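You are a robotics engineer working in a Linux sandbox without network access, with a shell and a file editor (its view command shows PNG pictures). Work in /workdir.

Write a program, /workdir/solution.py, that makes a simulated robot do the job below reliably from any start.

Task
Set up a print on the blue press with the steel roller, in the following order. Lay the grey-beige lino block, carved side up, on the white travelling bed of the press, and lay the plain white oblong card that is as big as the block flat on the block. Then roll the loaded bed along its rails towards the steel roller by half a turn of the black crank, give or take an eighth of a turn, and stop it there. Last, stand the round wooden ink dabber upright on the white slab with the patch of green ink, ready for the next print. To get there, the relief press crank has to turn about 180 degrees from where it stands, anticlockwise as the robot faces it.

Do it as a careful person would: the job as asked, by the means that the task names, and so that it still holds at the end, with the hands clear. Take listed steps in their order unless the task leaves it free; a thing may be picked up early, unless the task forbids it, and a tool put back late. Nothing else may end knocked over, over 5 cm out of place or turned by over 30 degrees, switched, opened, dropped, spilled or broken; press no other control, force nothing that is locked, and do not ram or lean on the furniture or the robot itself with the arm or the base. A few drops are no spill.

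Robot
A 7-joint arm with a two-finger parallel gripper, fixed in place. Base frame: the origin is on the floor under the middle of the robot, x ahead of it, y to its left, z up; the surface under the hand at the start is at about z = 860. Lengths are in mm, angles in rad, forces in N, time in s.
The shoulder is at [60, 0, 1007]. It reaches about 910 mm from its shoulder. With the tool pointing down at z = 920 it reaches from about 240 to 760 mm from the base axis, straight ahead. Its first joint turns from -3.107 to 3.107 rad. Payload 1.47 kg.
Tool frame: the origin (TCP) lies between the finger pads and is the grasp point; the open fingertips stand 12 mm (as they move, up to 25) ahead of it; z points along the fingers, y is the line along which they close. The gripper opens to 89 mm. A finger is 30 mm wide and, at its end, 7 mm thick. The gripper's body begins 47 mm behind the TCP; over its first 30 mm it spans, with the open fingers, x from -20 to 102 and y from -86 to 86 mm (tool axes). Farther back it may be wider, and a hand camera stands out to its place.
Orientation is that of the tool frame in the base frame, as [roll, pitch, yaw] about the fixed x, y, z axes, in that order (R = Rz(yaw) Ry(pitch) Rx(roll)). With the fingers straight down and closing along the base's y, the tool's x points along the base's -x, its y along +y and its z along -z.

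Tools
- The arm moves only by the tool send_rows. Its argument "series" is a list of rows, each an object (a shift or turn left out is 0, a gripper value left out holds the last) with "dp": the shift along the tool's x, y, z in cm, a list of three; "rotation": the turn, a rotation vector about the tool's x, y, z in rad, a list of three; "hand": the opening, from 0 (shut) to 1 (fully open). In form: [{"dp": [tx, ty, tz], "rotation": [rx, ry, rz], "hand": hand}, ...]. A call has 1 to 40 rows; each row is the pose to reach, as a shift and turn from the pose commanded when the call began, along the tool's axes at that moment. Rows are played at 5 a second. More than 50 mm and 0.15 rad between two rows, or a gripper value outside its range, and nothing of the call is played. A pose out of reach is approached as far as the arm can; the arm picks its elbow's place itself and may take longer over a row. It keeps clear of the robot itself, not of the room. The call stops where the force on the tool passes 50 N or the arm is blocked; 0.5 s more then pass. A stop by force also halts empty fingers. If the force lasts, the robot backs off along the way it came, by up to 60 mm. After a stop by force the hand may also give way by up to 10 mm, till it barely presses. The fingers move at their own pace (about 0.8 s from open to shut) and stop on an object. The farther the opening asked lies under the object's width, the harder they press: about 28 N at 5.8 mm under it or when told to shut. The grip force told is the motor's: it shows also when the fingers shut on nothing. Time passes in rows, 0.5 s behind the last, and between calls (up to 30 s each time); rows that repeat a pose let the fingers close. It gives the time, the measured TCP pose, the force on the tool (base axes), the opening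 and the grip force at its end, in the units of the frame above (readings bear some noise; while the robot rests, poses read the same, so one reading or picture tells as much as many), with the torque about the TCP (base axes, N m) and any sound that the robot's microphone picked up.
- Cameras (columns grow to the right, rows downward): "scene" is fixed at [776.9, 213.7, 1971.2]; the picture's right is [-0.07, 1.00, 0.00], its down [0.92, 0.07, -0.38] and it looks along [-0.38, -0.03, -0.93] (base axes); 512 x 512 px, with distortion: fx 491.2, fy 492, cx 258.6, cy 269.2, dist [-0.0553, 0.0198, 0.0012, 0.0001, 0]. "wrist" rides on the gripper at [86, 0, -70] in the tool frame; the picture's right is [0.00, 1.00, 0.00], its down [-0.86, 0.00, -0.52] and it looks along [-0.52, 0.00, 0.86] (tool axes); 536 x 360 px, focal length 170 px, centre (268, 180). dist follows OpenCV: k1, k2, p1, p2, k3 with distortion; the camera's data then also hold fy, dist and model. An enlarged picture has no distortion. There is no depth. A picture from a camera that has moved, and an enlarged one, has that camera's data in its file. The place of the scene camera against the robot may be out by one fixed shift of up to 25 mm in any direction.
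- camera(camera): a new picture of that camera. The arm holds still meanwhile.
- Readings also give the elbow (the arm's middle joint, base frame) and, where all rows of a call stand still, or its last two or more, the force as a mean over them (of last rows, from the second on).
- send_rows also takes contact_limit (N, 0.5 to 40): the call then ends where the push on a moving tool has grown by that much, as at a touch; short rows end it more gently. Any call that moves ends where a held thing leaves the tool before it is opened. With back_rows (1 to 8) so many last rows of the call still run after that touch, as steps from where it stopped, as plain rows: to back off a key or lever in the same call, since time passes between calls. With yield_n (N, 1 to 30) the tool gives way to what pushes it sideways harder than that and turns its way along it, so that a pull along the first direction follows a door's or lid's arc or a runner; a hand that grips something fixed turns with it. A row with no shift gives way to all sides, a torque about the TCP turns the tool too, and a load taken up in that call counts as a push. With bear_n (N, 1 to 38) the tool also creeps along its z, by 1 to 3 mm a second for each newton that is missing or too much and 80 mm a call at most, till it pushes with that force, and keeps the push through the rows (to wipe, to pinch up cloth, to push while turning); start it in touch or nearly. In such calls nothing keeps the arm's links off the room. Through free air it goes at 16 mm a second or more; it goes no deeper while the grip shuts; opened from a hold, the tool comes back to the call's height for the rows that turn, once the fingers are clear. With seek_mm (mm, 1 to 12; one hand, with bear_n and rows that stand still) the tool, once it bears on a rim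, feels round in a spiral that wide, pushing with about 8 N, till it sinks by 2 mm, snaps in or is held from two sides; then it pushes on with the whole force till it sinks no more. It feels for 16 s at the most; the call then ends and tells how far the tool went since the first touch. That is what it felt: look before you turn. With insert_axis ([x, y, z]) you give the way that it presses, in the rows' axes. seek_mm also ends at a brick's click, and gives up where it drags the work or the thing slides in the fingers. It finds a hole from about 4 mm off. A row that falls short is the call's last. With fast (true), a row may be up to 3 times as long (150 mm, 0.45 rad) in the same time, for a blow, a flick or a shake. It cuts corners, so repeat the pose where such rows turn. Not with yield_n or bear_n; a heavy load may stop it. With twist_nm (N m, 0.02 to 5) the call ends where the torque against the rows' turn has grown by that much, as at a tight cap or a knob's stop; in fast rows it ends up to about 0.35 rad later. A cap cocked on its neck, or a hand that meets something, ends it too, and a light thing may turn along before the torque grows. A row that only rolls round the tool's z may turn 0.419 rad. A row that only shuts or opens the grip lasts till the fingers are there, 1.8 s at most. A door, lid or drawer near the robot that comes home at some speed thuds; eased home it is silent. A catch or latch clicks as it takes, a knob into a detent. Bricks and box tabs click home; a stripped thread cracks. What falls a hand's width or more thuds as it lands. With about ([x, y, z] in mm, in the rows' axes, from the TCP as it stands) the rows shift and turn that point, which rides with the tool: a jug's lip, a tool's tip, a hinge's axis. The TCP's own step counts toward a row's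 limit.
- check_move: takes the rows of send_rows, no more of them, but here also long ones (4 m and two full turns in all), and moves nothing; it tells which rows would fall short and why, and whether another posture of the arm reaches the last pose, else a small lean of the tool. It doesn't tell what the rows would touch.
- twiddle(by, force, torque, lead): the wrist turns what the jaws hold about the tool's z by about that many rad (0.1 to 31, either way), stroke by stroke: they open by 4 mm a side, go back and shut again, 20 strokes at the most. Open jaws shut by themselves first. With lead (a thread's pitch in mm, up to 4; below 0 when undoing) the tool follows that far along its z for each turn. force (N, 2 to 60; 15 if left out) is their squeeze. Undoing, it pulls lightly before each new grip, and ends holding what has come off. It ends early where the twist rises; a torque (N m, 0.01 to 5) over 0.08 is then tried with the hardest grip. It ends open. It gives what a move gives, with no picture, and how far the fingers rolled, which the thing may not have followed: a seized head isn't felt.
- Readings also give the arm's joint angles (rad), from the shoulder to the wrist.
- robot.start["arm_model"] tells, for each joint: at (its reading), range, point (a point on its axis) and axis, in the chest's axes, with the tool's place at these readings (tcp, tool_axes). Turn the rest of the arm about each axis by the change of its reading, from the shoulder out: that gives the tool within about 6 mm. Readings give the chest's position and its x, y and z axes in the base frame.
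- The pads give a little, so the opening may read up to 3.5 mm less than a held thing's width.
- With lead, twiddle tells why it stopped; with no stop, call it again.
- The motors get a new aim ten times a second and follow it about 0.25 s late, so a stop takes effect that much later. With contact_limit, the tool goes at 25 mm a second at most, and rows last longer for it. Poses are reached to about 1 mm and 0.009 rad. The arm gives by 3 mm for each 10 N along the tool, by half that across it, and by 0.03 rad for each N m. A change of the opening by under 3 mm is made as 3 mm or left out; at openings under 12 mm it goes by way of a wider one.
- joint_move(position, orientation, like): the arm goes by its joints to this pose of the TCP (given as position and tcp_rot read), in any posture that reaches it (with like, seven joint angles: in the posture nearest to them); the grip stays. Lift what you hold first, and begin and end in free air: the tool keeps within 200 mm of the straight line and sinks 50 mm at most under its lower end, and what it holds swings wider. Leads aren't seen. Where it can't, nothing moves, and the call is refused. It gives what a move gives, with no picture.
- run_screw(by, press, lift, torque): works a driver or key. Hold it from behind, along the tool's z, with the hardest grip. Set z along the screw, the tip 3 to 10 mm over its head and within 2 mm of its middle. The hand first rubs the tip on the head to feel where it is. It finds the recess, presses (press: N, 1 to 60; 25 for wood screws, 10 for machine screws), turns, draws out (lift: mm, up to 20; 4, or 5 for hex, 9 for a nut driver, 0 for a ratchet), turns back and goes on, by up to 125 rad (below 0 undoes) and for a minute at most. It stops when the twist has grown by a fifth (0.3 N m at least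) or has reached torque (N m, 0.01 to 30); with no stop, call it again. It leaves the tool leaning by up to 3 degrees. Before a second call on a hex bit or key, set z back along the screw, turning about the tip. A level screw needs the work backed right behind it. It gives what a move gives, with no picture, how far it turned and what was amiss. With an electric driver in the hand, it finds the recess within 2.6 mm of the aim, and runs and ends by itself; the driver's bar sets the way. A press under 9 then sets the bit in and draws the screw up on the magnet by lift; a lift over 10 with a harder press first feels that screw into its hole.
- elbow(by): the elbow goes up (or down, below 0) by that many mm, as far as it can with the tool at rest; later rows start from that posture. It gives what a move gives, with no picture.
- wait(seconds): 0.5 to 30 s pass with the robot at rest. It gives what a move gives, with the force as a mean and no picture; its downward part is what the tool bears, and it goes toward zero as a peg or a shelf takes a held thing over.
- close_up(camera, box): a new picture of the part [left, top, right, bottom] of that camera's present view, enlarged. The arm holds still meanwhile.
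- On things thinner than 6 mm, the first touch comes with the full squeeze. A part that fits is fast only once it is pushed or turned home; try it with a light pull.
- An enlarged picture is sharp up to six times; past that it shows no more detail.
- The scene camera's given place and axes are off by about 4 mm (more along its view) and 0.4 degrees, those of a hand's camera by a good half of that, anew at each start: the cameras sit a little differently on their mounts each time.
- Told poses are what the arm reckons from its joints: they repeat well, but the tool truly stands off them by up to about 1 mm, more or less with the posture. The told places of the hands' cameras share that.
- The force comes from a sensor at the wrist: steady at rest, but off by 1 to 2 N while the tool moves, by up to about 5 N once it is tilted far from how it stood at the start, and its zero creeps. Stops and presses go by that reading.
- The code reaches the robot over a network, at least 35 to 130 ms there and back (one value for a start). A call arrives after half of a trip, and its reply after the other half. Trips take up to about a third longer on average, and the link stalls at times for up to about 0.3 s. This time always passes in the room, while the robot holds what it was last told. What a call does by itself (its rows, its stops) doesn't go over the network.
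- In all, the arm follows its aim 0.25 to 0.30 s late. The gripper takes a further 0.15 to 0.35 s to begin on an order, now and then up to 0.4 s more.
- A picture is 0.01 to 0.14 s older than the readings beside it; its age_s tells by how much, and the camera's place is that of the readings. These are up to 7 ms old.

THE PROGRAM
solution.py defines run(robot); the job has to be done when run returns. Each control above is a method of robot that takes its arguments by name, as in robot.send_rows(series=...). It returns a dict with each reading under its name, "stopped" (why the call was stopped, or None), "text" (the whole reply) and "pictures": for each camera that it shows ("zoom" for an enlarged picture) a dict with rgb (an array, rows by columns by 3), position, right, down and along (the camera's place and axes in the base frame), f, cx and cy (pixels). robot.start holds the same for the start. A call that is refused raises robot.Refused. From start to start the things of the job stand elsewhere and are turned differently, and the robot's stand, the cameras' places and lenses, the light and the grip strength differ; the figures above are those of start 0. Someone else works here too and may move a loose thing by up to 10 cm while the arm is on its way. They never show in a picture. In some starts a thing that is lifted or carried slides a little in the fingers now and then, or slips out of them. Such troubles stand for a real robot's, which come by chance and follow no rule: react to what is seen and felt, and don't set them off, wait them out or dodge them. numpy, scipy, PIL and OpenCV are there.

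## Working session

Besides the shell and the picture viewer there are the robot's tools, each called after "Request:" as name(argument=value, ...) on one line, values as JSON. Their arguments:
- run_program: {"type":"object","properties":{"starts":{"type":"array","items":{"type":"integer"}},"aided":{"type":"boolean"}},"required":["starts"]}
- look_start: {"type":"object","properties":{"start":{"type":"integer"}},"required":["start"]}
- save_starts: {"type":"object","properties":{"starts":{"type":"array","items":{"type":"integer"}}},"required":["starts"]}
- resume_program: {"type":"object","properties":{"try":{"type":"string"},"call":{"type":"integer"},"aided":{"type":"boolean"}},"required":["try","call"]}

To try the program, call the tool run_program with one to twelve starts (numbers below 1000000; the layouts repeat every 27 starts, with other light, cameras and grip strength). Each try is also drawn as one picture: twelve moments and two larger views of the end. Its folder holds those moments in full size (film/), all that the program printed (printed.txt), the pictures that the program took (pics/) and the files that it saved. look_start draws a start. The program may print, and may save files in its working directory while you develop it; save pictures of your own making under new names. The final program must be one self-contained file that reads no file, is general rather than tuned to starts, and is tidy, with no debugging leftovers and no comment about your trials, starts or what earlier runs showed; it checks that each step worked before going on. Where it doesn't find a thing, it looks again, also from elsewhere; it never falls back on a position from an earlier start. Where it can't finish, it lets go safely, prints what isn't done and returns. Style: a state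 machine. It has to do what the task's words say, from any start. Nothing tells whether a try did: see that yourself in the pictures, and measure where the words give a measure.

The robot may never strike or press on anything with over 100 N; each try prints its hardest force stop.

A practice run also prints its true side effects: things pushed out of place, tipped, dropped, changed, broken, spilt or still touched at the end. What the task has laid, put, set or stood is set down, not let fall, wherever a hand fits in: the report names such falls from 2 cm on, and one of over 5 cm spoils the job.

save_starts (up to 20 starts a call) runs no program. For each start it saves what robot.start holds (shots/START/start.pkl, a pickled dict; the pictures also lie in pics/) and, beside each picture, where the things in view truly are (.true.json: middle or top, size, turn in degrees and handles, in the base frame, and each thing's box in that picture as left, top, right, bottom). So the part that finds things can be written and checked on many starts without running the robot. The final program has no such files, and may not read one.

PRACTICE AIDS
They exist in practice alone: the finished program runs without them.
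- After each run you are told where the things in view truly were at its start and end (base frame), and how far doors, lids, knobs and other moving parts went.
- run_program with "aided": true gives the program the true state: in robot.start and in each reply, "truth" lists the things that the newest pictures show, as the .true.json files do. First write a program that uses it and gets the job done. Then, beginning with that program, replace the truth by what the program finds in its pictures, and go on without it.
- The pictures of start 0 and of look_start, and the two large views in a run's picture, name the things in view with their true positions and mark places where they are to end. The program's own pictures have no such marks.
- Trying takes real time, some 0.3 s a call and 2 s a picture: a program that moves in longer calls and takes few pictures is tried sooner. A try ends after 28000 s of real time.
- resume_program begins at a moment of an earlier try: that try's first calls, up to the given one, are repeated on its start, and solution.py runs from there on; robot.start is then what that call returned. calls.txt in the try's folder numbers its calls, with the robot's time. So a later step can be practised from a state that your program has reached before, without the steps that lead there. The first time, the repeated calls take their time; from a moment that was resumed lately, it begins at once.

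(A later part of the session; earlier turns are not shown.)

```bash
cd /workdir; cat src/d_vision.py
```

```text
# ---------------------------------------------------------------- seeing
# Colours are (lightness, warmth, pinkness) on a log scale, and are judged against the surface round a thing.

COLOUR_AXES = np.array([[1 / 3, 1, 1], [1 / 3, 0, -2], [1 / 3, -1, 1]], np.float32)

# Where a thing is seen; how well its colours and its outline show there, and how much of it is in sight (0 to 1).
Sighting = namedtuple("Sighting", "pose match support seen")


class View:
    """A picture placed in the arm's working frame; what the hand hides in a wrist picture is left out."""

    def __init__(self, picture, arm, from_wrist=True):
        self.eye = arm.axes.T @ (picture["position"] - arm.origin)
        self.frame = arm.axes.T @ np.column_stack([picture[axis] for axis in ("right", "down", "along")])
        self.focal = np.array([picture["f"], picture.get("fy", picture["f"])])
        self.centre = np.array([picture["cx"], picture["cy"]])
        self.distortion = picture.get("dist", (0.0,) * 5)
        blur = max(0.4, picture["f"] / 600) if from_wrist else 0.6
        self.image = np.log(cv2.GaussianBlur(picture["rgb"].astype(np.float32), (0, 0), blur) + 8) @ COLOUR_AXES
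        self.tool = arm.here.R
        if from_wrist:
            self.correct(arm.camera_error)
            self.hide_hand(arm.here._replace(gap=arm.reply["finger_gap"]))

    def correct(self, error):
        """Allows for a shift and a turn of the camera, given in the tool's frame."""
        self.eye = self.eye + self.tool @ error[:3]
        self.frame = Rotation.from_rotvec(self.tool @ error[3:]).as_matrix() @ self.frame

    def hide_hand(self, hand):
        p, R, gap = hand
        tip, swing = tip_length(gap), knuckle_angle(gap) + rad(27)
        knuckle_y, knuckle_z = 23 + 55 * np.sin(swing), 55 * np.cos(swing) - 97
        heel = [(gap / 2 - 1, tip - 52), (gap / 2 + 16, tip - 42)]
        finger = [(gap / 2 - 1, tip + 1), (gap / 2 + 7, tip + 1), (gap / 2 + 13, tip - 10)]
        knuckle = [(knuckle_y + 4, knuckle_z + 4), (knuckle_y + 8, knuckle_z - 10), (knuckle_y - 35, knuckle_z - 15)]
        hulls = [[(x, side * y, z) for x in (-15, 15) for y, z in heel + part]
                 for part in (finger, knuckle) for side in (-1, 1)]
        hulls.append([(x, y, z) for x, z in ((26, -48), (40, -80)) for y in (-70, 70)])
        for hull in hulls:
            self.hide(placed(np.array(hull), p, R))

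    def hide(self, corners):
        """Leaves out what a convex body with those corners hides."""
        pixels, hidden = self.pixels(corners), np.zeros(self.image.shape[:2], np.uint8)
        if np.isfinite(pixels).all():
            cv2.fillConvexPoly(hidden, cv2.convexHull(pixels.astype(np.int32)), 1)
        self.image[hidden > 0] = np.nan

    def pixels(self, points):
        x, y, depth = np.moveaxis((points - self.eye) @ self.frame, -1, 0)
        x, y = (np.clip(value / np.maximum(depth, 1.0), -9, 9) for value in (x, y))
        k1, k2, p1, p2, k3 = self.distortion
        r2 = np.minimum(x * x + y * y, 1.0)
        radial = 1 + r2 * (k1 + r2 * (k2 + r2 * k3))
        bent = np.stack([x * radial + 2 * p1 * x * y + p2 * (r2 + 2 * x * x),
                         y * radial + 2 * p2 * x * y + p1 * (r2 + 2 * y * y)], -1)
        return np.where(depth[..., None] > 1, bent * self.focal + self.centre, np.nan)

    def colours(self, points):
        """The colours at which points [..., n, 3] are seen; NaN out of sight."""
        pixels = np.nan_to_num(self.pixels(points), nan=-9).astype(np.float32)
        found = cv2.remap(self.image, pixels.reshape(-1, *pixels.shape[-2:]), None, cv2.INTER_LINEAR,
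                          borderValue=(np.nan,) * 3)
        return found.reshape(points.shape)

    def surface(self, zone, z):
        """The commonest colour in a zone (x from, x to, y from, y to) at that height; NaN out of sight."""
        colours = self.colours(grid(zone, 5.0, z)).reshape(-1, 3)
        colours = colours[np.isfinite(colours[:, 0])]
        return np.median(colours, 0) if len(colours) > 50 else np.full(3, np.nan)


def grid(zone, step, z):
    """Points [y, x] that cover a zone."""
    x, y = np.meshgrid(np.arange(zone[0], zone[1], step), np.arange(zone[2], zone[3], step))
    return np.stack([x, y, np.full(x.shape, z)], -1)


def around(place, reach):
    return place[0] - reach, place[0] + reach, place[1] - reach, place[1] + reach


def all_of(*margins):
    """Evidence from -1 to 1 that all the margins are positive; 0 where nothing is seen."""
    return np.nan_to_num(np.tanh(np.min(margins, 0))).astype(np.float32)


def woodiness(colour):
    """Warmth, allowing for the way in which wood pales in bright light."""
    return colour[..., 1] + 0.35 * np.maximum(colour[..., 0], -0.4)


def like_lino(colour):
    light, warmth, pink = np.moveaxis(colour, -1, 0)
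    return all_of((-0.055 - woodiness(colour)) / 0.06, (0.41 - light + warmth) / 0.05, (light + 0.9) / 0.2,
                  (warmth + 0.36) / 0.05, (0.07 - np.abs(pink + 0.01)) / 0.02)


def like_lino_on_white(colour):
    return all_of((colour[..., 1] - 0.1) / 0.04, (-0.2 - colour[..., 0]) / 0.1, (colour[..., 0] + 1.3) / 0.2)


def like_paper(colour):
    light, warmth, pink = np.moveaxis(colour, -1, 0)
    return all_of((light - warmth - 0.4) / 0.12, (-0.14 - warmth) / 0.06, (light - 0.02) / 0.1, (pink + 0.07) / 0.03)


def like_bench(colour):
    return all_of((woodiness(colour) + 0.13) / 0.04, (0.05 - colour[..., 2]) / 0.02, (colour[..., 0] + 1.2) / 0.2)


def like_dark_wood(colour):
    light, warmth, pink = np.moveaxis(np.nan_to_num(colour), -1, 0)
    return np.clip([(-0.3 - light) / 0.6, (warmth + 0.2) / 0.15, 0.4 + pink / 0.17], 0, 1).prod(0)


def like_black(colour):
    return all_of((-0.55 - colour[..., 0]) / 0.3, (colour[..., 1] + 0.75) / 0.1)


def best_matches(layers, zone, step, reach, yaws, count):
    """The best poses in the zone, well apart, each with its score.

    A layer is (evidence on the zone's grid widened by `reach`, function that weighs points in the thing's frame)."""
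    span = np.arange(-round(reach / step), round(reach / step) + 1) * step
    points = np.stack([*np.meshgrid(span, span), np.zeros((len(span),) * 2)], -1)
    scores = np.array([sum(cv2.matchTemplate(np.float32(evidence), np.float32(weigh(points @ yawed(yaw))), cv2.TM_CCORR)
                           for evidence, weigh in layers) for yaw in yaws])
    best, found = scores.max(0), []
    for _ in range(count):
        row, column = np.unravel_index(best.argmax(), best.shape)
        pose = np.array([zone[0] + column * step, zone[2] + row * step, yaws[scores[:, row, column].argmax()]])
        found.append((best[row, column], pose))
        cv2.circle(best, (int(column), int(row)), int(12 / step) + 4, -9, -1)
    return found


def widened(zone, step, reach, z):
    reach = round(reach / step) * step
    return grid(np.add(zone, (-reach, reach + step, -reach, reach + step)), step, z)


def balanced(inside, outside):
    return inside / inside.sum() / 2 - outside / outside.sum() / 2


def edge_offsets(view, middles, normals, lengths, reach, scale):
    """For each piece of edge: how far out along its normal the colour within gives way, and how clearly.

    `scale` is what counts as a clear change in each of the colour's three parts."""
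    out = np.arange(-reach - 3, reach + 3.1, 0.5)
    along = np.cross(UP, normals)[:, None] * np.outer(lengths, np.linspace(-0.4, 0.4, 9))[..., None]
    points = (middles[:, None] + along)[:, :, None] + normals[:, None, None] * out[:, None]
    colours = view.colours(points.reshape(len(middles), -1, 3)).reshape(points.shape).mean(1)
    seen = np.isfinite(colours).all((1, 2))
    offsets, strengths = np.zeros(len(middles)), np.full(len(middles), np.nan)
    if seen.any():
        ratio = np.exp((colours[seen] - np.median(colours[seen, :3], (0, 1))) @ np.linalg.inv(COLOUR_AXES))
        unlike = np.linalg.norm((ratio - 1) @ COLOUR_AXES / scale, axis=-1)
        rise = 4 * gaussian_filter1d(unlike, 2.0, order=1, mode="nearest")
        best = (rise[:, 6:-6] / (1 + unlike[:, :-12])).argmax(1) + 6
        near = np.abs(np.arange(len(out)) - best[:, None]) <= 4
        steep = near * np.maximum(rise - 0.6 * (rise * near).max(1, keepdims=True), 1e-6)
        pieces = np.arange(len(best))
        offsets[seen] = steep @ out / steep.sum(1)
        strengths[seen] = np.maximum(unlike[pieces, best + 3], unlike[pieces, best + 6]) - unlike[pieces, best - 6]
    return offsets, strengths


def pieces_of(corners, count):
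    """Cuts level edges, from corner to corner with the thing on the left, into (middle, outward normal, length)."""
    pieces = []
    for a, b in zip(np.array(corners[:-1], float), np.array(corners[1:], float)):
        length = np.linalg.norm(b - a)
        pieces += [(a + t * (b - a), np.cross(b - a, UP) / length, 0.9 * length / count)
                   for t in 0.04 + 0.92 * (np.arange(count) + 0.5) / count]
    return pieces


def measure_pieces(view, pieces, scale, pose, reach):
    """Of the pieces in sight, for a thing at `pose`: places, normals, offsets, strengths, and how the offsets
    grow with the thing's x, y, yaw (by 1/50 rad) and with the blur that swells it."""
    middles, normals, lengths = (np.array(column) for column in zip(*pieces))
    middles, normals = middles @ yawed(pose[2]).T, normals @ yawed(pose[2]).T
    rows = np.column_stack([normals[:, :2], np.cross(middles, normals)[:, 2] / 50, np.ones(len(pieces))])
    middles = middles + at_height(pose, 0)
    offsets, strengths = edge_offsets(view, middles, normals, lengths, reach, scale)
    return [column[np.isfinite(strengths)] for column in (middles, normals, offsets, strengths, rows)]


def best_change(rows, offsets, strengths, reach, stiffness):
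    """The change of the unknowns that explains the offsets, bar stray ones, and which pieces bear it out."""
    change = np.zeros(len(stiffness))
    for tolerance in reach / np.array([1, 1.5, 2, 2]):
        weights = np.clip(strengths - 0.4, 0, 1.5) / (1 + ((offsets - rows @ change) / tolerance) ** 2) ** 2
        change = np.linalg.solve(rows.T * weights @ rows + np.diag(stiffness), rows.T * weights @ offsets)
    return change, (strengths > 0.9) & (np.abs(offsets - rows @ change) < 2.2)


class Oblong:
    """A flat thing, known by its four edges and by its colour, which a round patch in the middle doesn't share.

    The `allowance` is added to its match: more for a faint thing, less for one that others resemble."""

    def __init__(self, half, height, evidence, scale, patch=0.0, allowance=0.0):
        self.half, self.height, self.evidence, self.scale = half, height, evidence, scale
        self.patch, self.allowance = patch, allowance

    def weigh(self, points):
        out, radius = (np.abs(points[..., :2]) - self.half).max(-1), np.linalg.norm(points, axis=-1)
        return balanced((out < 0) & (radius >= self.patch * 1.1), (out > 1) & (out < 11) | (radius < self.patch * 0.8))

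    def weigh_rim(self, points):
        off = np.abs((np.abs(points[..., :2]) - self.half).max(-1))
        return balanced(off < 2.5, (off > 5) & (off < 11))

    def fit(self, view, pose, level, reaches=(8.0, 4.0, 3.0)):
        """Moves the outline from `pose` on to the picture's edges: the new pose, its support, and how much is seen."""
        pieces = pieces_of(outline((0, 0, 0), self.half, level + self.height)[[0, 1, 2, 3, 0]], 4)
        for reach in reaches:
            _, _, offsets, strengths, rows = measure_pieces(view, pieces, self.scale, pose, reach)
            change, shown = best_change(rows, offsets, strengths, reach, (0.03, 0.03, 0.03, 3))
            pose = pose + change[:3] / (1, 1, 50)
        return pose, shown.sum() / max(len(shown), 1), len(shown) / len(pieces)

    def sightings(self, view, zone, level, surface):
        """The likeliest places in the zone, for a thing that rests at `level` on a surface of that colour."""
        step, reach = 3.0, np.hypot(*self.half) + 12
        colours = view.colours(widened(zone, step, reach, level + self.height)) - surface
        change = np.linalg.norm(np.gradient(colours / self.scale, axis=(0, 1)), axis=(0, 3))
        layers = [(0.75 * self.evidence(colours), self.weigh), (all_of(change / 0.6), self.weigh_rim)]
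        for match, pose in best_matches(layers, zone, step, reach, rad(np.arange(-90, 90, 5)), 4):
            pose, support, seen = self.fit(view, pose, level)
            yield Sighting(pose, match + self.allowance, support, seen)


class Dabber:
    """It is known by its dark round foot, part of which the handle hides, and by the pale knob over it."""

    FOOT_Z, KNOB_Z, REACH = 12.0, 85.0, 36.0
    HANDLE = ((26, 11), (40, 9), (55, 11), (70, 13), (80, 14), (92, 9))         # height, radius

    def off_handle(self, points, eye):
        """How far points of the foot's plane lie outside the handle's image; all is given from the foot's middle."""
        spreads = [(eye[2] / (eye[2] - height + self.FOOT_Z), radius) for height, radius in self.HANDLE]
        return np.min([np.linalg.norm(points[..., :2] - eye[:2] * (1 - spread), axis=-1) - radius * spread
                       for spread, radius in spreads], 0)

    def weigh(self, points, eye=None):
        out = np.linalg.norm(points, axis=-1) - DABBER_RADIUS
        off = np.inf if eye is None else self.off_handle(points, eye)
        return balanced((out < -0.5) & (out > -12) & (off > 1), (out < 8) & ((out > 0.5) & (off > 1) | (off < -2)))

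    def sightings(self, view, zone, level, surface):
        def best(zone, step, weigh, count):
            points = widened(zone, step, self.REACH, level + self.FOOT_Z)
            evidence = like_dark_wood(view.colours(points) - surface) * (points[..., 0] > BENCH_LEFT)
            return best_matches([(evidence, weigh)], zone, step, self.REACH, [0.0], count)

        rim = DABBER_RADIUS * heading(np.arange(17) * np.pi / 8)
        for _, rough in best(zone, 3.0, self.weigh, 4):
            eye = view.eye - at_height(rough, level + self.FOOT_Z)
            match, pose = best(around(rough, 16), 1.0, lambda points: self.weigh(points, eye), 1)[0]
            middle = at_height(pose, level + self.FOOT_Z)
            normals = rim[self.off_handle(1.15 * rim, view.eye - middle) > 1] / DABBER_RADIUS
            normals = normals[middle[0] + (DABBER_RADIUS + 5) * normals[:, 0] > BENCH_LEFT]
            inner, outer = (view.colours(middle + normals[None] * (DABBER_RADIUS + out))[0] for out in (-4, 5))
            wood_ends = like_dark_wood(inner - surface) - like_dark_wood(outer - surface) > 0.3
            lighter, _, pinker = (outer - inner).T
            step, seen = wood_ends | (lighter > 0.22) | (pinker < -0.2), np.isfinite(lighter)
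            light, warmth, _ = view.colours(at_height(pose, level + self.KNOB_Z)[None, None])[0, 0] - surface
            match *= 3.3 if light > -0.65 and warmth > -0.15 else 1.8
            yield Sighting(pose, match, step[seen].sum() / max(seen.sum(), 1), seen.sum() / max(len(seen), 6))


LOOKS = {"slab": Oblong(SLAB_HALF, SLAB_THICKNESS, like_paper, (0.12, 0.08, 0.07), patch=45.0, allowance=-0.09),
         "block": Oblong(SHEET_HALF - 1.5, THICKNESS["block"], like_lino, (0.25, 0.08, 0.07), allowance=0.09),
         "card": Oblong(SHEET_HALF, THICKNESS["card"], like_paper, (0.12, 0.08, 0.07)),
         "dabber": Dabber()}
BLOCK_ON_BED = Oblong(SHEET_HALF - 1.5, THICKNESS["block"], like_lino_on_white, (0.15, 0.08, 0.1))
CARD_ON_BLOCK = Oblong(SHEET_HALF, THICKNESS["card"], None, (0.05, 0.08, 0.1))


def likeliest(sightings, leniency=0.0):
    """The best of the sightings that are good enough, or None."""
    good = [one for one in sightings if one.match > 0.42 and one.seen > 0.6
            and min(one.support - 0.6, one.match + one.support - 1.25) > -leniency]
    return max(good, key=lambda one: one.match + one.support * np.sqrt(one.seen), default=None)


def spot_stack(view, near, bed_x, white):
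    """The poses of the card and of the block under it, near a pose on the bed; None if no card shows there."""
    def card_rim(points):
        out = (np.abs(points[..., :2]) - SHEET_HALF).max(-1)
        return balanced((out < 0) & (out > -6), (out > 0) & (out < 4))

    step, reach, level = 1.5, 85.0, BED_Z + THICKNESS["block"]
    zone, yaws = np.add(around(near, 48), (0, 0, -42, 0)), near[2] + rad(np.arange(-30, 31, 2))
    colours = view.colours(widened(zone, step, reach, level)) - white
    paper = np.nan_to_num(np.clip(colours[..., 0] / 0.25, -1, 0.3) - np.clip(colours[..., 1] / 0.15, 0, 1))
    card, support, _ = CARD_ON_BLOCK.fit(view, best_matches([(paper, card_rim)], zone, step, reach, yaws, 1)[0][1],
                                         level, (4.0, 3.0))
    points = widened(zone, step, reach, level)
    out = (np.abs((points - at_height(card, level)) @ yawed(card[2]))[..., :2] - SHEET_HALF).max(-1)
    lino = like_lino_on_white(colours)
    if support < 0.55 or (lino[out < -3] > 0).mean() > 0.15:
        return None

    def block_top(points):
        return (np.abs(points[..., :2]) <= SHEET_HALF).all(-1)

    on_bed = (np.abs(points[..., :2] - (bed_x, 0)) < BED_HALF - 4).all(-1)
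    bare = np.where(out > 0, np.where(on_bed, lino, -0.2), 0.01)
    return card, best_matches([(bare, block_top)], zone, step, reach, card[2] + rad(np.arange(-30, 31)), 1)[0][1]


def shows_carving(view, pose, level):
    """Whether the lightness varies over the middle of the block, whose back is plain."""
    points = placed(grid((-42, 42, -26, 26), 1.0, THICKNESS["block"]), at_height(pose, level), yawed(pose[2]))
    light = view.colours(points)[..., 0]
    light = np.where(np.isfinite(light), light, np.nanmedian(light))
    return np.median(np.abs(cv2.GaussianBlur(light, (0, 0), 1.5) - cv2.GaussianBlur(light, (0, 0), 8))) > 0.018


def spot_press(views, zone, step, yaws):
    """The press's rough pose in the zone, by its blue foot and its white bed, and how well it matches (to 1)."""
    def within(points, *parts):
        x, y = points[..., 0], points[..., 1]
        return np.any([(x > x0) & (x < x1) & (y > y0) & (y < y1) for x0, x1, y0, y1 in parts], 0)

    def foot(points):
        return balanced(within(points, (-288, 293, -116, -98), (70, 293, -116, 60)),
                        within(points, (-288, 335, -160, -120), (300, 335, -120, 60)))

    def bed(points):
        return balanced(within(points, (-280, -55, -88, 88)),
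                        within(points, (-310, 290, -120, -96), (-310, -288, -96, 88), (70, 290, -96, 88)))

    reach, blue, white = 375.0, 0.0, 0.0
    for view in views:
        low, high = (view.colours(widened(zone, step, reach, z)) for z in (BENCH_Z + 12, BED_Z))
        usual = np.nanmedian(view.image[..., 0])
        blue += all_of((-0.2 - low[..., 1]) / 0.15, (usual - 0.2 - low[..., 0]) / 0.2) / len(views)
        white += all_of((0.24 - np.abs(high[..., 1])) / 0.06, (high[..., 0] - usual + 0.1) / 0.15) / len(views)
    match, pose = best_matches([(blue / 2, foot), (white / 2, bed)], zone, step, reach, yaws, 1)[0]
    return pose, match


def fit_press(views, pose):
    """The press's exact pose and the error of the hand's camera, by the edges of the foot and of the bed in
    several views; and their support. The views are corrected on the way."""
    foot = [piece for corners, count in (([(-285, -114.5), (-60, -114.5)], 6), ([(60, -114.5), (285, -114.5)], 6),
                                         ([(290, -60), (290, 60)], 4))
            for piece in pieces_of([(x, y, BENCH_Z + 12.5) for x, y in corners], count)]
    bed = pieces_of(outline((BED_X, 0, 0), BED_HALF, BED_Z)[[0, 1, 2, 3, 0]], 6)
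    error, units = np.zeros(6), np.array([1, 1, 1, 400, 400, 400])
    stiffness = np.array([0.01, 0.01, 0.01, 2, 1, 1, 0.5, 3, 3, 3])
    for reach in (16.0, 8.0, 4.0, 3.0):
        found = []
        for view, (pieces, scale) in product(views, ((foot, (0.5, 0.5, 2.0)), (bed, (0.15, 0.2, 0.2)))):
            places, normals, offsets, strengths, rows = measure_pieces(view, pieces, scale, pose, reach)
            rays = places - view.eye
            slopes = (rays * normals).sum(1) / rays[:, 2]        # above 0 the side under the edge shows
            by_shift = np.outer(slopes, UP) - normals
            by_error = np.hstack([by_shift @ view.tool, np.cross(rays, by_shift) @ view.tool])
            found.append([part[slopes < 0.1] for part in
                          (np.hstack([rows, by_error / units]), offsets + by_error @ error, strengths)])
        change, shown = best_change(*map(np.concatenate, zip(*found)), reach, stiffness)
        for view in views:
            view.correct(change[4:] / units - error)
        pose, error = pose + change[:3] / (1, 1, 50), change[4:] / units
    return pose, error, shown.sum() / max(len(shown), 40)


def straight_edge(view, corners, count, scale):
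    """How far outward of the corners' line an edge is seen; None where it doesn't show."""
    middles, normals, lengths = (np.array(column) for column in zip(*pieces_of(corners, count)))
    offsets, strengths = edge_offsets(view, middles, normals, lengths, 7.0, scale)
    offsets = offsets[strengths > 0.9]
    agreeing = np.abs(offsets - offsets[:, None]) < 1.5
    if len(offsets) == 0 or agreeing.sum(1).max() < max(3, count / 4):
        return None
    return offsets[agreeing[agreeing.sum(1).argmax()]].mean()


def steepest_rise(profile, width):
    """Where the profile rises most, comparing `width` values on either side."""
    return np.convolve(profile, np.repeat([1, -1], width), "valid").argmax() + width


def spot_bench_edge(view, wood, xs, ys):
    """The y of the bench's front edge in that stretch, or None."""
    points = grid((*xs, *ys), 2.0, BENCH_Z)
    y = points[steepest_rise(like_bench(view.colours(points) - wood).mean(1), 6), 0, 1] - 1
    offset = straight_edge(view, [(x, y, BENCH_Z) for x in xs], int((xs[1] - xs[0]) / 25), (0.25, 0.08, 0.06))
    return None if offset is None else y - offset


def bed_colour(view, x):
    """The colour of the bed's long margins, between x and the roller."""
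    colours = view.colours(np.concatenate([grid((x, -55, y, y + 18), 3.0, BED_Z) for y in (-84, 66)])).reshape(-1, 3)
    return np.nanmedian(colours[np.argsort(-colours[:, 0])[:len(colours) // 2]], 0)


def spot_bed(view):
    """The x of the bed's middle, by its left end, or None."""
    points = grid((-340, -70, -70, 10), 2.0, BED_Z)
    colours = view.colours(points) - bed_colour(view, -150)
    white = all_of((colours[..., 0] + 0.35) / 0.1, (0.15 - np.abs(colours[..., 1])) / 0.05)
    x = points[0, steepest_rise(white.mean(0), 12), 0] - 1
    offset = straight_edge(view, [(x, y, BED_Z) for y in (10, -75)], 6, (0.15, 0.2, 0.2))
    return None if offset is None else x - offset + BED_HALF[0]


def spot_crank(view, wood, near):
    """The crank's angle: the given one, or one near it where its black handle shows clearly."""
    angles = near + rad(np.arange(-12.0, 13.0))
    y, out = (part.ravel() for part in np.meshgrid(np.arange(HANDLE_Y[0] - 14, -132, 3), np.arange(-22.0, 23, 2)))
    axis = handle_point(angles[:, None], y)
    across = np.cross(axis - view.eye, (0, 1, 0))
    points = axis + out[:, None] * across / np.linalg.norm(across, axis=-1, keepdims=True)
    beyond = np.maximum(np.abs(out) - HANDLE_RADIUS, HANDLE_Y[0] - y)
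    scores = gaussian_filter1d(like_black(view.colours(points) - wood) @ balanced(beyond < -1, beyond > 2), 2)
    return angles[scores.argmax()] if scores.max() > 0.55 else near
```

```bash
cd /workdir; sed -n 1,270p src/e_job.py
```

```text
# ---------------------------------------------------------------- the job

STEPS = ("the block is not laid on the bed", "the card is not laid on the block",
         "the crank is not turned by half a turn", "the dabber does not stand on the slab")
MOST_VISITS = {"slide_sheet": 16, "pry_sheet": 4, "clear_card": 4, "part_sheets": 6, "lay_sheet": 9, "square_sheet": 7,
               "turn_crank": 6, "move_dabber": 5, "recover": 8}
BLOCK_SHIFT = -5.0            # the block lies a little left of the bed's middle, to stay short of the roller
CARD_SHORT = 1.5              # the card is laid this much short, so that any error is on the near side
PRY_Y = -101.0                # a fingertip fits on the press's foot here, in front of the rail
PRY_DRIFT = np.array([0.72, -0.2, -0.0045])      # how a sheet's pose changes for each mm that it is pried along x
GRIP_HEIGHT = 72.0            # on the dabber, over its foot


class Job:
    """A state machine: each state is a method that gives the next one, and the last gives None."""

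    def __init__(self, robot):
        self.robot, self.arm = robot, Arm(robot)
        self.step = 0                    # index into STEPS
        self.visits = Counter()
        self.places = {}                 # name: (x, y, yaw) as last seen
        self.levels = {}                 # name: height of what the thing rests on
        self.doubts = {}                 # name: the pose at which it last seemed to have moved
        self.pushes = []                 # from where, and on which side, a sheet has been pushed
        self.edges = []                  # measurements of the y of the bench's front
        self.carved_side_up = True
        self.crank = self.crank_start = self.bed_x = self.chart = None

    def run(self):
        state = self.find_press
        try:
            while state:
                self.visits[self.step, state.__name__] += 1
                if self.visits[self.step, state.__name__] > MOST_VISITS.get(state.__name__, np.inf):
                    raise GiveUp("too many tries")
                try:
                    state = state()
                except (Trouble, self.robot.Refused, ValueError, cv2.error) as trouble:
                    print(f"{state.__name__}: {trouble}")
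                    state = self.recover
        except GiveUp as reason:
            try:
                self.let_go()
            except (Trouble, self.robot.Refused) as trouble:
                print(f"The hand could not be drawn back: {trouble}")
            print(f"Not finished ({reason}): " + "; ".join(STEPS[self.step:]) + ".")

    # ---- what is known of the room

    @property
    def edge(self):
        return float(np.median(self.edges)) if self.edges else -420.0

    @property
    def sheet(self):
        return ("block", "card")[self.step]

    def loose_boxes(self, *without):
        shapes = {"block": [(SHEET_HALF, THICKNESS["block"])], "card": [(SHEET_HALF, THICKNESS["card"])],
                  "slab": [(SLAB_HALF, SLAB_THICKNESS)], "dabber": [((22, 22), 25.0), ((13, 13), DABBER_HEIGHT + 1)]}
        return [standing(pose, half, self.levels[name], height) for name, pose in self.places.items()
                if name not in without for half, height in shapes[name]]

    def fixed_boxes(self):
        angles = np.arange(0, 2 * np.pi, 0.5) if self.crank is None else [self.crank]
        return furniture(self.edge) + [one for angle in angles for one in crank_boxes(angle)]

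    def boxes(self, *without):
        return [bench(self.edge)] + self.fixed_boxes() + self.loose_boxes(*without)

    def block_is_on_card(self, margin):
        """Whether the block lies over the card, if that were wider all round by the margin."""
        block = self.places["block"]
        under = placed(grid((-60, 61, -45, 46), 5.0, -25.0), at_height(block, BENCH_Z), yawed(block[2]))
        return clearance(self.loose_boxes("block", "dabber", "slab"), under).min() < margin

    def approach(self, paths, costs, purpose, boxes=None):
        """Rises, and goes to the start of the best of the paths; gives its index."""
        self.rise()
        index = self.arm.approach(boxes or self.boxes(), paths, costs)
        if index is None:
            raise Trouble(f"no way for the arm to {purpose}")
        return index

    def rise(self):
        """Takes the hand up to travelling height by the roomiest way."""
        here = self.arm.here
        if here.p[2] > TRAVEL_Z - 30 and here.p[1] < -180:
            return
        paths = [[here] * 4 + [self.arm.overhead(here)]]
        for back, front, up in product((0.0, 40.0), (0.0, 60.0, 130.0), (12.0, 70.0)):
            first = shifted(here, 12 * UP - back * here.R[:, 2])
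            second = shifted(first, (0, -min(front, max(first.p[1] + 340, 0)), 0))
            paths.append([here, first, second, shifted(second, up * UP), self.arm.overhead(second)])
        p, R, gap = subdivide(paths, 15.0, 0.15)
        crowding = (np.maximum(25 - hand_room(self.boxes(), p, R, gap), 0) ** 2).sum(1)
        detour = np.linalg.norm(np.diff(p, axis=1), axis=2).sum(1)
        strain = self.arm.model.follow([], np.tile(self.arm.posture, (len(paths), 1)), p[:, 3:], R[:, 3:])
        self.arm.move(paths[np.argmin(crowding + detour + 100 * np.minimum(strain, 20))][1:], slack=30.0)

    # ---- the states that take stock

    def find_press(self):
        """Finds the press roughly, from afar, and makes its frame the working one."""
        arm = self.arm
        for turn in (-0.7, -0.7, 0.0):
            views = [View(self.robot.camera(camera="scene")["pictures"]["scene"], arm, from_wrist=False), self.view()]
            pose, match = spot_press(views, around(arm.model.shoulder, 1000), 12.0, rad(np.arange(0, 360, 5)))
            if match > 0.4:
                arm.move_frame(pose)
                return self.measure_press
            posture = arm.posture + turn * np.eye(7)[0]
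            _, _, tcp, tool = arm.model.chain(posture[None])
            arm.swing(Way(tcp[0], tool[0], arm.gap), posture)
        raise GiveUp("the press is nowhere to be seen")

    def measure_press(self):
        """Views the press from three sides, to set the working frame exactly and to true up the hand's camera."""
        views = [self.look(np.array([x, y, BED_Z]), turn, distance) for x, y, turn, distance in
                 ((0, -140, 0.0, 330.0), (-150, -60, 1.6, 290.0), (-180, -60, -1.6, 290.0))]
        pose, error, support = fit_press(views, spot_press(views, around((0, 0), 60), 3.0, rad(np.arange(-8, 9)))[0])
        if support < 0.65:
            raise Trouble("the press can't be made out")
        self.arm.move_frame(pose)
        self.arm.camera_error += error
        self.locate_crank()
        self.crank_start = self.crank
        return self.survey_bench

    def survey_bench(self):
        """Finds the bench's edge and all that lies on the bench."""
        for x, turn in ((30, 0.0), (-100, 0.6), (150, -0.6)):
            view = self.look(np.array([x, -250.0, BENCH_Z]), turn, 400.0)
            edge = spot_bench_edge(view, self.wood(view), (BENCH_LEFT + 30, 400), (-480, -260))
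            if edge is not None:
                break
        else:
            raise GiveUp("the bench's edge can't be made out")
        self.edges.append(edge)
        self.notice(view)
        for name in LOOKS:
            if (name not in self.places or name == "dabber") and not self.locate_on_bench(name):
                raise GiveUp(f"the {name} is nowhere to be seen")
        return self.find_sheet

    # ---- the states of a sheet

    def find_sheet(self):
        name = self.sheet
        self.locate_sheet(name)
        if self.levels[name] > BENCH_Z:
            return self.check_sheet
        if name == "block" and self.block_is_on_card(margin=-2.5):
            return self.part_sheets
        over_edge = any(Pinch.is_possible(self.places[name], self.edge, side) for side in (1, -1))
        return self.lay_sheet if over_edge else self.slide_sheet

    def push_paths(self, planner, push):
        """The hand's paths for a push, in every stance and with several ways in and out, and their costs."""
        side, bend, length = push
        track, paths, costs = push_track(planner.start, side, bend, length, 9), [], []
        for stance in STANCES:
            cost = planner.stance_cost(stance, track, side, bend)
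            stroke = [Way(p, R, stance.gap) for p, R in zip(*stance.poses(planner.name, track, side, bend))]
            off = shifted(stroke[-1], 3 * UP - 5 * heading(track[-1, 2] + side * QUARTER))
            first, midway, last = (shifted(way, 12 * UP) for way in (stroke[0], stroke[5], off))
            from_above = [[way, way, shifted(way, 15 * UP - 35 * way.R[:, 2])] for way in (first, last)]
            from_front = [[way, way, shifted(way, (0, min(-310 - way.p[1], 0), 0))] for way in (first, last)]
            ways_in = (from_above[0], from_front[0], [first, midway, from_front[1][2]])
            for (k, way_in), (m, way_out) in product(enumerate(ways_in), enumerate((from_above[1], from_front[1]))):
                paths.append([*way_in[::-1], *stroke, off, *way_out])
                costs.append(cost + 0.1 * (k + m))
        return paths, costs

    def planner(self, name, *without):
        self.chart = self.chart or EdgeChart(self.arm, [bench(self.edge)] + self.fixed_boxes(), self.edge,
                                             np.array([self.bed_x + BLOCK_SHIFT, 0.0, BED_Z]))
        return SlidePlanner(name, self.places[name], self.fixed_boxes(), self.loose_boxes(name, *without),
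                            self.edge, self.chart)

    def try_push(self, planner, pushes):
        """Makes the first of the pushes for which the arm has a way; tells whether there was one."""
        name, arm = planner.name, self.arm
        in_vain = Counter(side for place, side in self.pushes if apart(place, planner.start) < 5)
        self.rise()
        for push in sorted(pushes, key=lambda push: in_vain[push[0]] // 2)[:25]:
            paths, costs = self.push_paths(planner, push)
            index = arm.approach(self.boxes(name), paths, costs)
            if index is not None:
                break
        else:
            return False
        self.pushes.append((planner.start, push[0]))
        way_in, stroke, way_out = paths[index][:3], paths[index][3:-4], paths[index][-4:]
        arm.move(way_in[1:])
        free_force = arm.reply["ft_force"][2]
        landed = arm.feel_down(stroke[0].p[2], 5.0, 3.0) and arm.here.p[2] < stroke[0].p[2] + 3.5
        if self.has_moved(name) or not landed:
            arm.move(way_in[::-1])
            return True
        arm.scrape(stroke, free_force)
        self.places[name] = slid(self.places[name], *push)
        arm.move(way_out)
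        return True

    def slide_sheet(self):
        """Makes the first push of a plan that brings the sheet over the bench's edge."""
        planner = self.planner(self.sheet)
        if self.try_push(planner, planner.plan()):
            return self.find_sheet
        if apart(self.places["dabber"], planner.start) < 130 and self.visits[self.step, "move_dabber"] < 2:
            return self.move_dabber
        if len(self.span_on_foot()):
            return self.pry_sheet
        if self.sheet == "block" and self.planner("block", "card").plan():
            return self.clear_card
        raise Trouble(f"no push brings the {self.sheet} to the bench's edge")

    def span_on_foot(self):
        """The places along the front rail where a fingertip on the press's foot would meet the sheet."""
        line = grid((-330, 330, PRY_Y, PRY_Y + 1), 1.0, BENCH_Z)[0]
        return line[clearance([standing(self.places[self.sheet], SHEET_HALF, BENCH_Z, 20.0)], line) < 4]

    def pry_sheet(self):
        """Turns a sheet off the press's foot: a fingertip runs along the rail and pushes its far corner."""
        name, span, paths, costs = self.sheet, self.span_on_foot(), [], []
        for sense, length in product((1, -1), (40.0, 65.0, 95.0, 130.0)):
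            course, ahead = QUARTER - sense * QUARTER, np.array([sense, 0.0, 0.0])
            sweep = self.places[name] + np.outer(np.linspace(0, length, 8), PRY_DRIFT * (sense, 1, sense))
            room = clearance(self.loose_boxes(name), outline(sweep, SHEET_HALF, BENCH_Z - 25)).min(1)
            cost = (shortfall(room.min(), 30.0, min(room[0] - 2, 15.0)) - length / 30
                    + shortfall(sweep[-1, 0] - BENCH_LEFT, 130.0, 70.0))
            for lean, facing in product(rad([33, 37, 41, 46]), (0, np.pi)):
                R = leaning(QUARTER, lean) @ leaning(course, -rad(12)) @ upright(course + facing)
                touch = Way(at_height(span[::sense][0], FOOT_Z) + pushing_offset(R, 0.0, ahead, 0.5), R, 0.0)
                stroke = [shifted(touch, along * ahead) for along in (-RUN_UP, length)]
                paths.append([shifted(stroke[0], (0, -30, 45)), *stroke, shifted(stroke[-1], (-5 * sense, -30, 45))])
                costs.append(cost + lean)
        _, *stroke, away = paths[self.approach(paths, costs, f"pry the {name} off the press", self.boxes(name))]
        self.arm.wipe(stroke)
        self.arm.move([away], slack=15.0)
        return self.find_sheet

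    def clear_card(self):
        """Pushes the card out of the block's way."""
        planner = self.planner("card")
        if not self.try_push(planner, planner.plan_aside(self.places["block"][0])):
            raise Trouble("the card is in the block's way")
        self.locate_sheet("card")
        return self.find_sheet

    def part_sheets(self):
        """Gets the block off the card: the fingers spread, one bearing on the card and one against the block."""
        arm, block, card = self.arm, self.places["block"], self.places["card"]
        others, paths, costs = self.fixed_boxes() + self.loose_boxes("block", "card"), [], []
        gaps = np.linspace(0.0, 72.0, 19)
        for side, offset, share, facing in product(range(4), np.arange(-0.8, 0.9, 0.2), (0.0, 0.5, 1.0), (1, -1)):
            course = block[2] + side * QUARTER
            out = heading(course)
            spot = (at_height(block, BENCH_Z + THICKNESS["card"]) + (SHEET_HALF[side % 2] + 20) * out
                    + offset * SHEET_HALF[1 - side % 2] * heading(course + QUARTER))
            ends = np.array([block - (1 - share) * gaps[-1] * out, card + share * gaps[-1] * out])
            hold = -clearance([standing(card, SHEET_HALF, BENCH_Z, 1.0)], spot - 25 * UP)
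            inset = min(spot[1] + share * gaps[-1] * out[1], *ends[:, 1], *(ends[:, 0] - BENCH_LEFT + self.edge))
            ways = []
            for gap in gaps:
                R = leaning(course, -2.5 / (gap + 12)) @ upright(course - facing * QUARTER)
                ways.append(Way(spot + share * gap * out - R @ (0, -facing * (gap / 2 + 6), tip_length(gap)), R, gap))
            paths.append([shifted(ways[0], 40 * UP), *ways, shifted(ways[-1], 40 * UP)])
            costs.append(shortfall(hold, 12.0, 1.0) + shortfall(inset - self.edge, 50.0, 15.0) + abs(offset) + share
```

```bash
cd /workdir; sed -n 271,526p src/e_job.py
```

```text
                         + shortfall(clearance(others, outline(ends, SHEET_HALF, BENCH_Z - 25)).min(), 20.0, -3.0)
                         + (block - card) @ out / 30)
        _, *stroke, away = paths[self.approach(paths, costs, "part block and card", self.boxes("block", "card"))]
        arm.wipe(stroke, extra_force=5.0)
        arm.move([away])
        return self.find_sheet

    def sheet_target(self):
        """Where the sheet belongs, and the height of what it lies on there."""
        if self.sheet == "block":
            return np.array([self.bed_x + BLOCK_SHIFT, 0.0, 0.0]), BED_Z
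        x, y, yaw = self.places["block"]
        return np.array([x, y, wrap(yaw, np.pi)]), BED_Z + THICKNESS["block"]

    def lay_sheet(self):
        """Pinches the sheet at the bench's edge, carries it to the bed and lays it down."""
        name, arm = self.sheet, self.arm
        pose, (target, level), boxes = self.places[name], self.sheet_target(), self.boxes(name)
        end_course = target[2] + QUARTER
        end = at_height(target, level) - CARD_SHORT * (name == "card") * heading(end_course)
        rolls = (0.0,) if name == "card" or self.carved_side_up else (np.pi, -np.pi)
        transfers, costs = [], []
        for side, lane, rise, dip, roll in product((1, -1), (-270.0, -215.0), (22.0, 118.0), (LAY_DIP, rad(65)), rolls):
            if Pinch.is_possible(pose, self.edge, side):
                transfer = Transfer(name, pose, self.edge, end, end_course, side, lane, BENCH_Z + rise, dip, roll)
                transfers.append(transfer)
                costs.append(2 * shortfall(transfer.sheet_room(boxes), 20.0, 6.0) + rise / 100 + 0.5 * (dip > LAY_DIP))
        self.rise()
        index = arm.approach(boxes, [transfer.path for transfer in transfers], costs)
        if index is None:
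            if self.chart:
                self.chart.failures.append(pose)
            return self.slide_sheet
        pinch, down, lift, carry = (getattr(transfers[index], part) for part in ("pinch", "down", "lift", "carry"))
        arm.move(down[1:])
        if self.has_moved(name):
            arm.move(down[::-1])
            return self.find_sheet
        arm.move(lift, step=8.0)
        arm.grip(0.0)
        if not arm.holding:
            arm.move(lift[-3::-1], step=10.0)
            arm.move(down[::-1])
            return self.find_sheet
        del self.places[name]
        arm.move(carry, step=25.0)
        self.put_sheet_down(pinch, end, end_course)
        self.places[name], self.levels[name] = target, level
        return self.find_sheet

    def put_sheet_down(self, pinch, middle, course):
        """Feels for the support with the sheet's far edge, then lowers the near edge and draws the fingers out."""
        arm = self.arm
        if not arm.holding:
            raise Trouble("the sheet is no longer in the fingers")
        expected = pinch.held(middle, course, LAY_DIP).p[2]
        if not arm.feel_down(expected, 12.0, 1.5):
            raise Trouble("the sheet found no support")
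        early = arm.here.p[2] - expected
        pinch.depth = np.clip(pinch.depth - early / np.sin(LAY_DIP), 3.0, 42.0)
        touch = pinch.held(middle, course, LAY_DIP)
        arm.move([shifted(arm.here, 4 * UP), shifted(touch, 4 * UP), shifted(touch, 0.5 * UP)], step=8.0)
        arm.move(pinch.let_down(middle, course), step=6.0)

    def misfit(self):
        """For the side where the sheet stands farthest over its place: how far, the way to push, and where."""
        target, _ = self.sheet_target()
        corners = (outline(self.places[self.sheet], SHEET_HALF, 0.0)[:4] - at_height(target, 0))
        worst = []
        for side in range(4):
            course = target[2] + side * QUARTER
            over, left = -corners @ heading(course) - SHEET_HALF[side % 2], corners @ heading(course + QUARTER)
            a, b = np.argsort(-over)[:2]
            turn = (over[a] - over[b]) / (left[a] - left[b])
            room = SHEET_HALF[1 - side % 2] - 18
            lever = np.clip(1500 * turn / max((over[a] + over[b]) / 2, 1.0), -room, room)
            spot = (at_height(target, BED_Z) - SHEET_HALF[side % 2] * heading(course)
                    + ((left[a] + left[b]) / 2 + lever) * heading(course + QUARTER))
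            worst.append((over[a], course, spot))
        return max(worst, key=lambda entry: entry[0])

    def check_sheet(self):
        if not self.carved_side_up:
            raise GiveUp("the block lies face down on the bed")
        squared = self.visits[self.step, "square_sheet"]
        if self.misfit()[0] > {"block": 14.0, "card": 5.0}[self.sheet] + max(0, 2.5 * (squared - 2)):
            return self.square_sheet
        self.step += 1
        return self.find_sheet if self.step == 1 else self.find_crank

    def square_sheet(self):
        """Pushes the side that stands over back to where it belongs, with shut fingers."""
        arm, (over, course, spot) = self.arm, self.misfit()
        ahead = heading(course)
        # A finger that hangs over the card's edge pinches it on to the block; one that leans far back rides up on it.
        hands = [(leaning(course + QUARTER, aside) @ leaning(course, CHAMFER * (k % 2) - overhang)
                  @ upright(course + k * QUARTER), 1.5 * abs(aside) + 4 * overhang)
                 for aside, overhang, k in product(rad([0, -18, 18, -32, 32]), rad([-4, 5, 15, 25, 35]), range(4))
                 if k % 2 == 0 or overhang > rad(10)]
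        paths = []
        for R, _ in hands:
            end = Way(spot + 1.5 * UP + pushing_offset(R, 0.0, ahead, 5.0) + ahead, R, 0.0)
            start = shifted(end, -(over + 1 + RUN_UP) * ahead)
            above = shifted(start, 40 * UP)
            paths.append([above, start, end, shifted(end, -6 * ahead), above])
        index = self.approach(paths, [cost for _, cost in hands], f"square the {self.sheet}", self.boxes(self.sheet))
        above, start, end, off, _ = paths[index]
        arm.move([shifted(start, 14 * UP)])
        in_front = -BED_HALF[1] - (spot - (over + RUN_UP) * ahead)[1]
        if in_front > RUN_UP and ahead[1] > 0.5:       # what hangs over the bed's front is taken from lower down
            stroke = [shifted(start, -min(in_front / 2.7, 12.0) * UP), shifted(start, in_front / ahead[1] * ahead), end]
        else:
            touched = arm.feel_down(start.p[2] - 1.5, 4.0, 3.0)
            rise = (arm.here.p - start.p)[2]
            if touched and rise > 2.5:
                raise Trouble("the fingers came down on something")
            stroke = [shifted(way, (1.5 + rise) * touched * UP) for way in (start, end)]
        arm.move(stroke, step=0.9)      # a brisk push tips the card up
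        arm.move([shifted(stroke[-1], off.p - end.p), above], step=10.0)
        return self.find_sheet

    # ---- the crank

    def find_crank(self):
        self.locate_crank()
        if abs(self.crank - self.crank_start - np.pi) > rad(15):
            return self.turn_crank
        self.step += 1
        return self.find_dabber

    def turn_crank(self):
        """Takes the handle between the fingers and leads it round its circle."""
        arm, goal = self.arm, self.crank_start + np.pi
        circle = handle_point(np.linspace(self.crank, goal, 31), HANDLE_Y[0] + 20)
        hands = [(upright(-QUARTER, -rad(lean)), lean / 100) for lean in (20, 30, 40)]
        hands += [(upright(QUARTER, rad(lean)), lean / 100) for lean in (50, 60, 68)]
        paths = []
        for R, _ in hands:
            ways = [Way(point - 6 * R[:, 2], R, 2 * HANDLE_RADIUS) for point in circle]
            first, last = ways[0]._replace(gap=56.0), ways[-1]._replace(gap=44.0)
            before, after = shifted(first, -65 * R[:, 2]), shifted(last, -45 * R[:, 2] - (0, 35, 0))
            clear = shifted(after, (0, -30, 60))
            paths.append([before, first, *ways, last, after, clear])
        boxes = [bench(self.edge), box((-14, 14), (-126, -112), (CRANK_Z - 14, CRANK_Z + 14))]
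        index = self.approach(paths, [cost for _, cost in hands], "turn the crank",
                              boxes + furniture(self.edge) + self.loose_boxes())
        _, first, *ways, last, after, clear = paths[index]
        arm.move([first], step=15.0)
        arm.grip(2 * HANDLE_RADIUS - 4)
        for arc in (ways[1:11], ways[11:21], ways[21:]):
            in_hand = arm.reply["finger_gap"] > arm.gap + 1.2
            if not in_hand or arm.try_move([way._replace(gap=arm.gap) for way in arc], step=12.0, slack=20.0):
                break
        arm.grip(last.gap)
        arm.move([shifted(arm.here, after.p - last.p), shifted(arm.here, clear.p - last.p)], slack=25.0)
        return self.find_crank

    # ---- the dabber

    def find_dabber(self):
        self.locate_dabber()
        if self.step < 3:
            return self.find_sheet
        if self.levels["dabber"] > BENCH_Z and apart(self.places["dabber"], self.places["slab"]) < 20:
            self.step += 1
            return self.finish
        return self.move_dabber

    def dabber_target(self):
        """Where the dabber is to stand: on the ink or, before its turn has come, out of the sheets' way."""
        if self.step == 3:
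            return at_height(self.places["slab"], BENCH_Z + SLAB_THICKNESS)
        source = at_height(self.places["dabber"], BENCH_Z)
        spots = grid((BENCH_LEFT + 55, 300, self.edge + 55, -200), 15.0, BENCH_Z).reshape(-1, 3)
        room = clearance(self.loose_boxes("dabber"), np.linspace(source, spots, 20) - 25 * UP)
        blocked = room.min(0) < np.minimum(room[0], 35.0) - 2
        merit = np.minimum(room[-1], 140.0) - np.linalg.norm(spots - source, axis=1) / 3
        return spots[np.where(blocked, -np.inf, merit).argmax()]

    def dabber_track(self, target):
        """The places of the TCP as it carries the dabber: low over the bench, then up and over the slab's rim."""
        source = at_height(self.places["dabber"], self.levels["dabber"] + GRIP_HEIGHT)
        goal = target + GRIP_HEIGHT * UP
        low, high = source[2] + 7, goal[2] + (26 if target[2] > BENCH_Z else 7)
        corner = source if apart(source, goal) < 170 else np.array([source[0], min(source[1], -225.0), 0.0])
        near = goal + (corner - goal) * 125.0 / max(apart(corner, goal), 125.0)
        return [source, *(at_height(point, low) for point in (source, corner, near)),
                at_height(near, high), at_height(goal, high), goal]

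    def move_dabber(self):
        """Takes the dabber by its handle, carries it to its target and stands it there."""
        arm, target = self.arm, self.dabber_target()
        track = self.dabber_track(target)
        outward = np.arctan2(*(track[-1] - arm.model.shoulder)[1::-1])
        self.rise()
        for lean in rad([12, 28, 42, 55]):
            paths, costs = [], []
            for facing, start, turn in product((0, np.pi), rad(np.arange(-30, 181, 35)), (0, -0.5, 0.5)):
                first, last = (upright(course + facing, lean * np.cos(facing)) for course in (start, outward + turn))
                ways = [Way(*way) for way in zip(track, [first] * 3 + [last] * 4, [60.0] + [0.0] * 5 + [60.0])]
                before, after = (shifted(way, -55 * way.R[:, 2] + 30 * UP) for way in (ways[0], ways[-1]))
                paths.append([before, *ways, after])
                costs.append(0.3 * abs(start - outward - turn) + 0.3 * abs(turn) + 0.1 * facing)
            index = arm.approach(self.boxes("dabber"), paths, costs)
            if index is not None:
                break
        else:
            raise Trouble("no way for the arm to move the dabber")
        before, take, *carry, over, put, after = paths[index]
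        if self.has_moved("dabber"):
            return self.find_dabber
        arm.move([take], step=15.0)
        arm.grip(0.0)
        if not arm.holding:
            arm.move([take, before])
            return self.find_dabber
        del self.places["dabber"]
        arm.move(carry, step=25.0)
        if self.has_moved("slab"):
            raise Trouble("the slab has been moved")
        arm.move([over], step=25.0)
        if not arm.holding or not arm.feel_down(put.p[2], 14.0, 3.0):
            raise Trouble("the dabber didn't come down where it should")
        arm.move([shifted(arm.here, 0.8 * UP)])
        arm.grip(put.gap)
        self.places["dabber"], self.levels["dabber"] = at_height(target, 0), target[2]
        arm.move([shifted(arm.here, after.p - put.p)], step=20.0)
        return self.find_dabber

    # ---- mishaps and the end

    def let_go(self):
        """Sets down whatever is in the fingers and draws the hand back."""
        arm = self.arm
        if arm.holding:
            arm.feel_down(BENCH_Z + 10, 0.0, 2.0)
        arm.grip(max(arm.gap, 44.0))
        if arm.here.p[2] < TRAVEL_Z - 60:
            arm.try_move([shifted(arm.here, -35 * arm.here.R[:, 2] + 10 * UP)], step=10.0)
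        self.rise()

    def recover(self):
        self.let_go()
        if self.crank_start is None:
            return self.find_press
        if not self.visits[0, "find_sheet"]:
            return self.survey_bench
        if "dabber" not in self.places:
            return self.find_dabber
        return (self.find_sheet, self.find_sheet, self.find_crank, self.find_dabber, self.finish)[self.step]

    def finish(self):
        self.rise()
        print("Done: the block and the card lie on the bed, the crank is turned and the dabber stands on the ink.")
        return None
```

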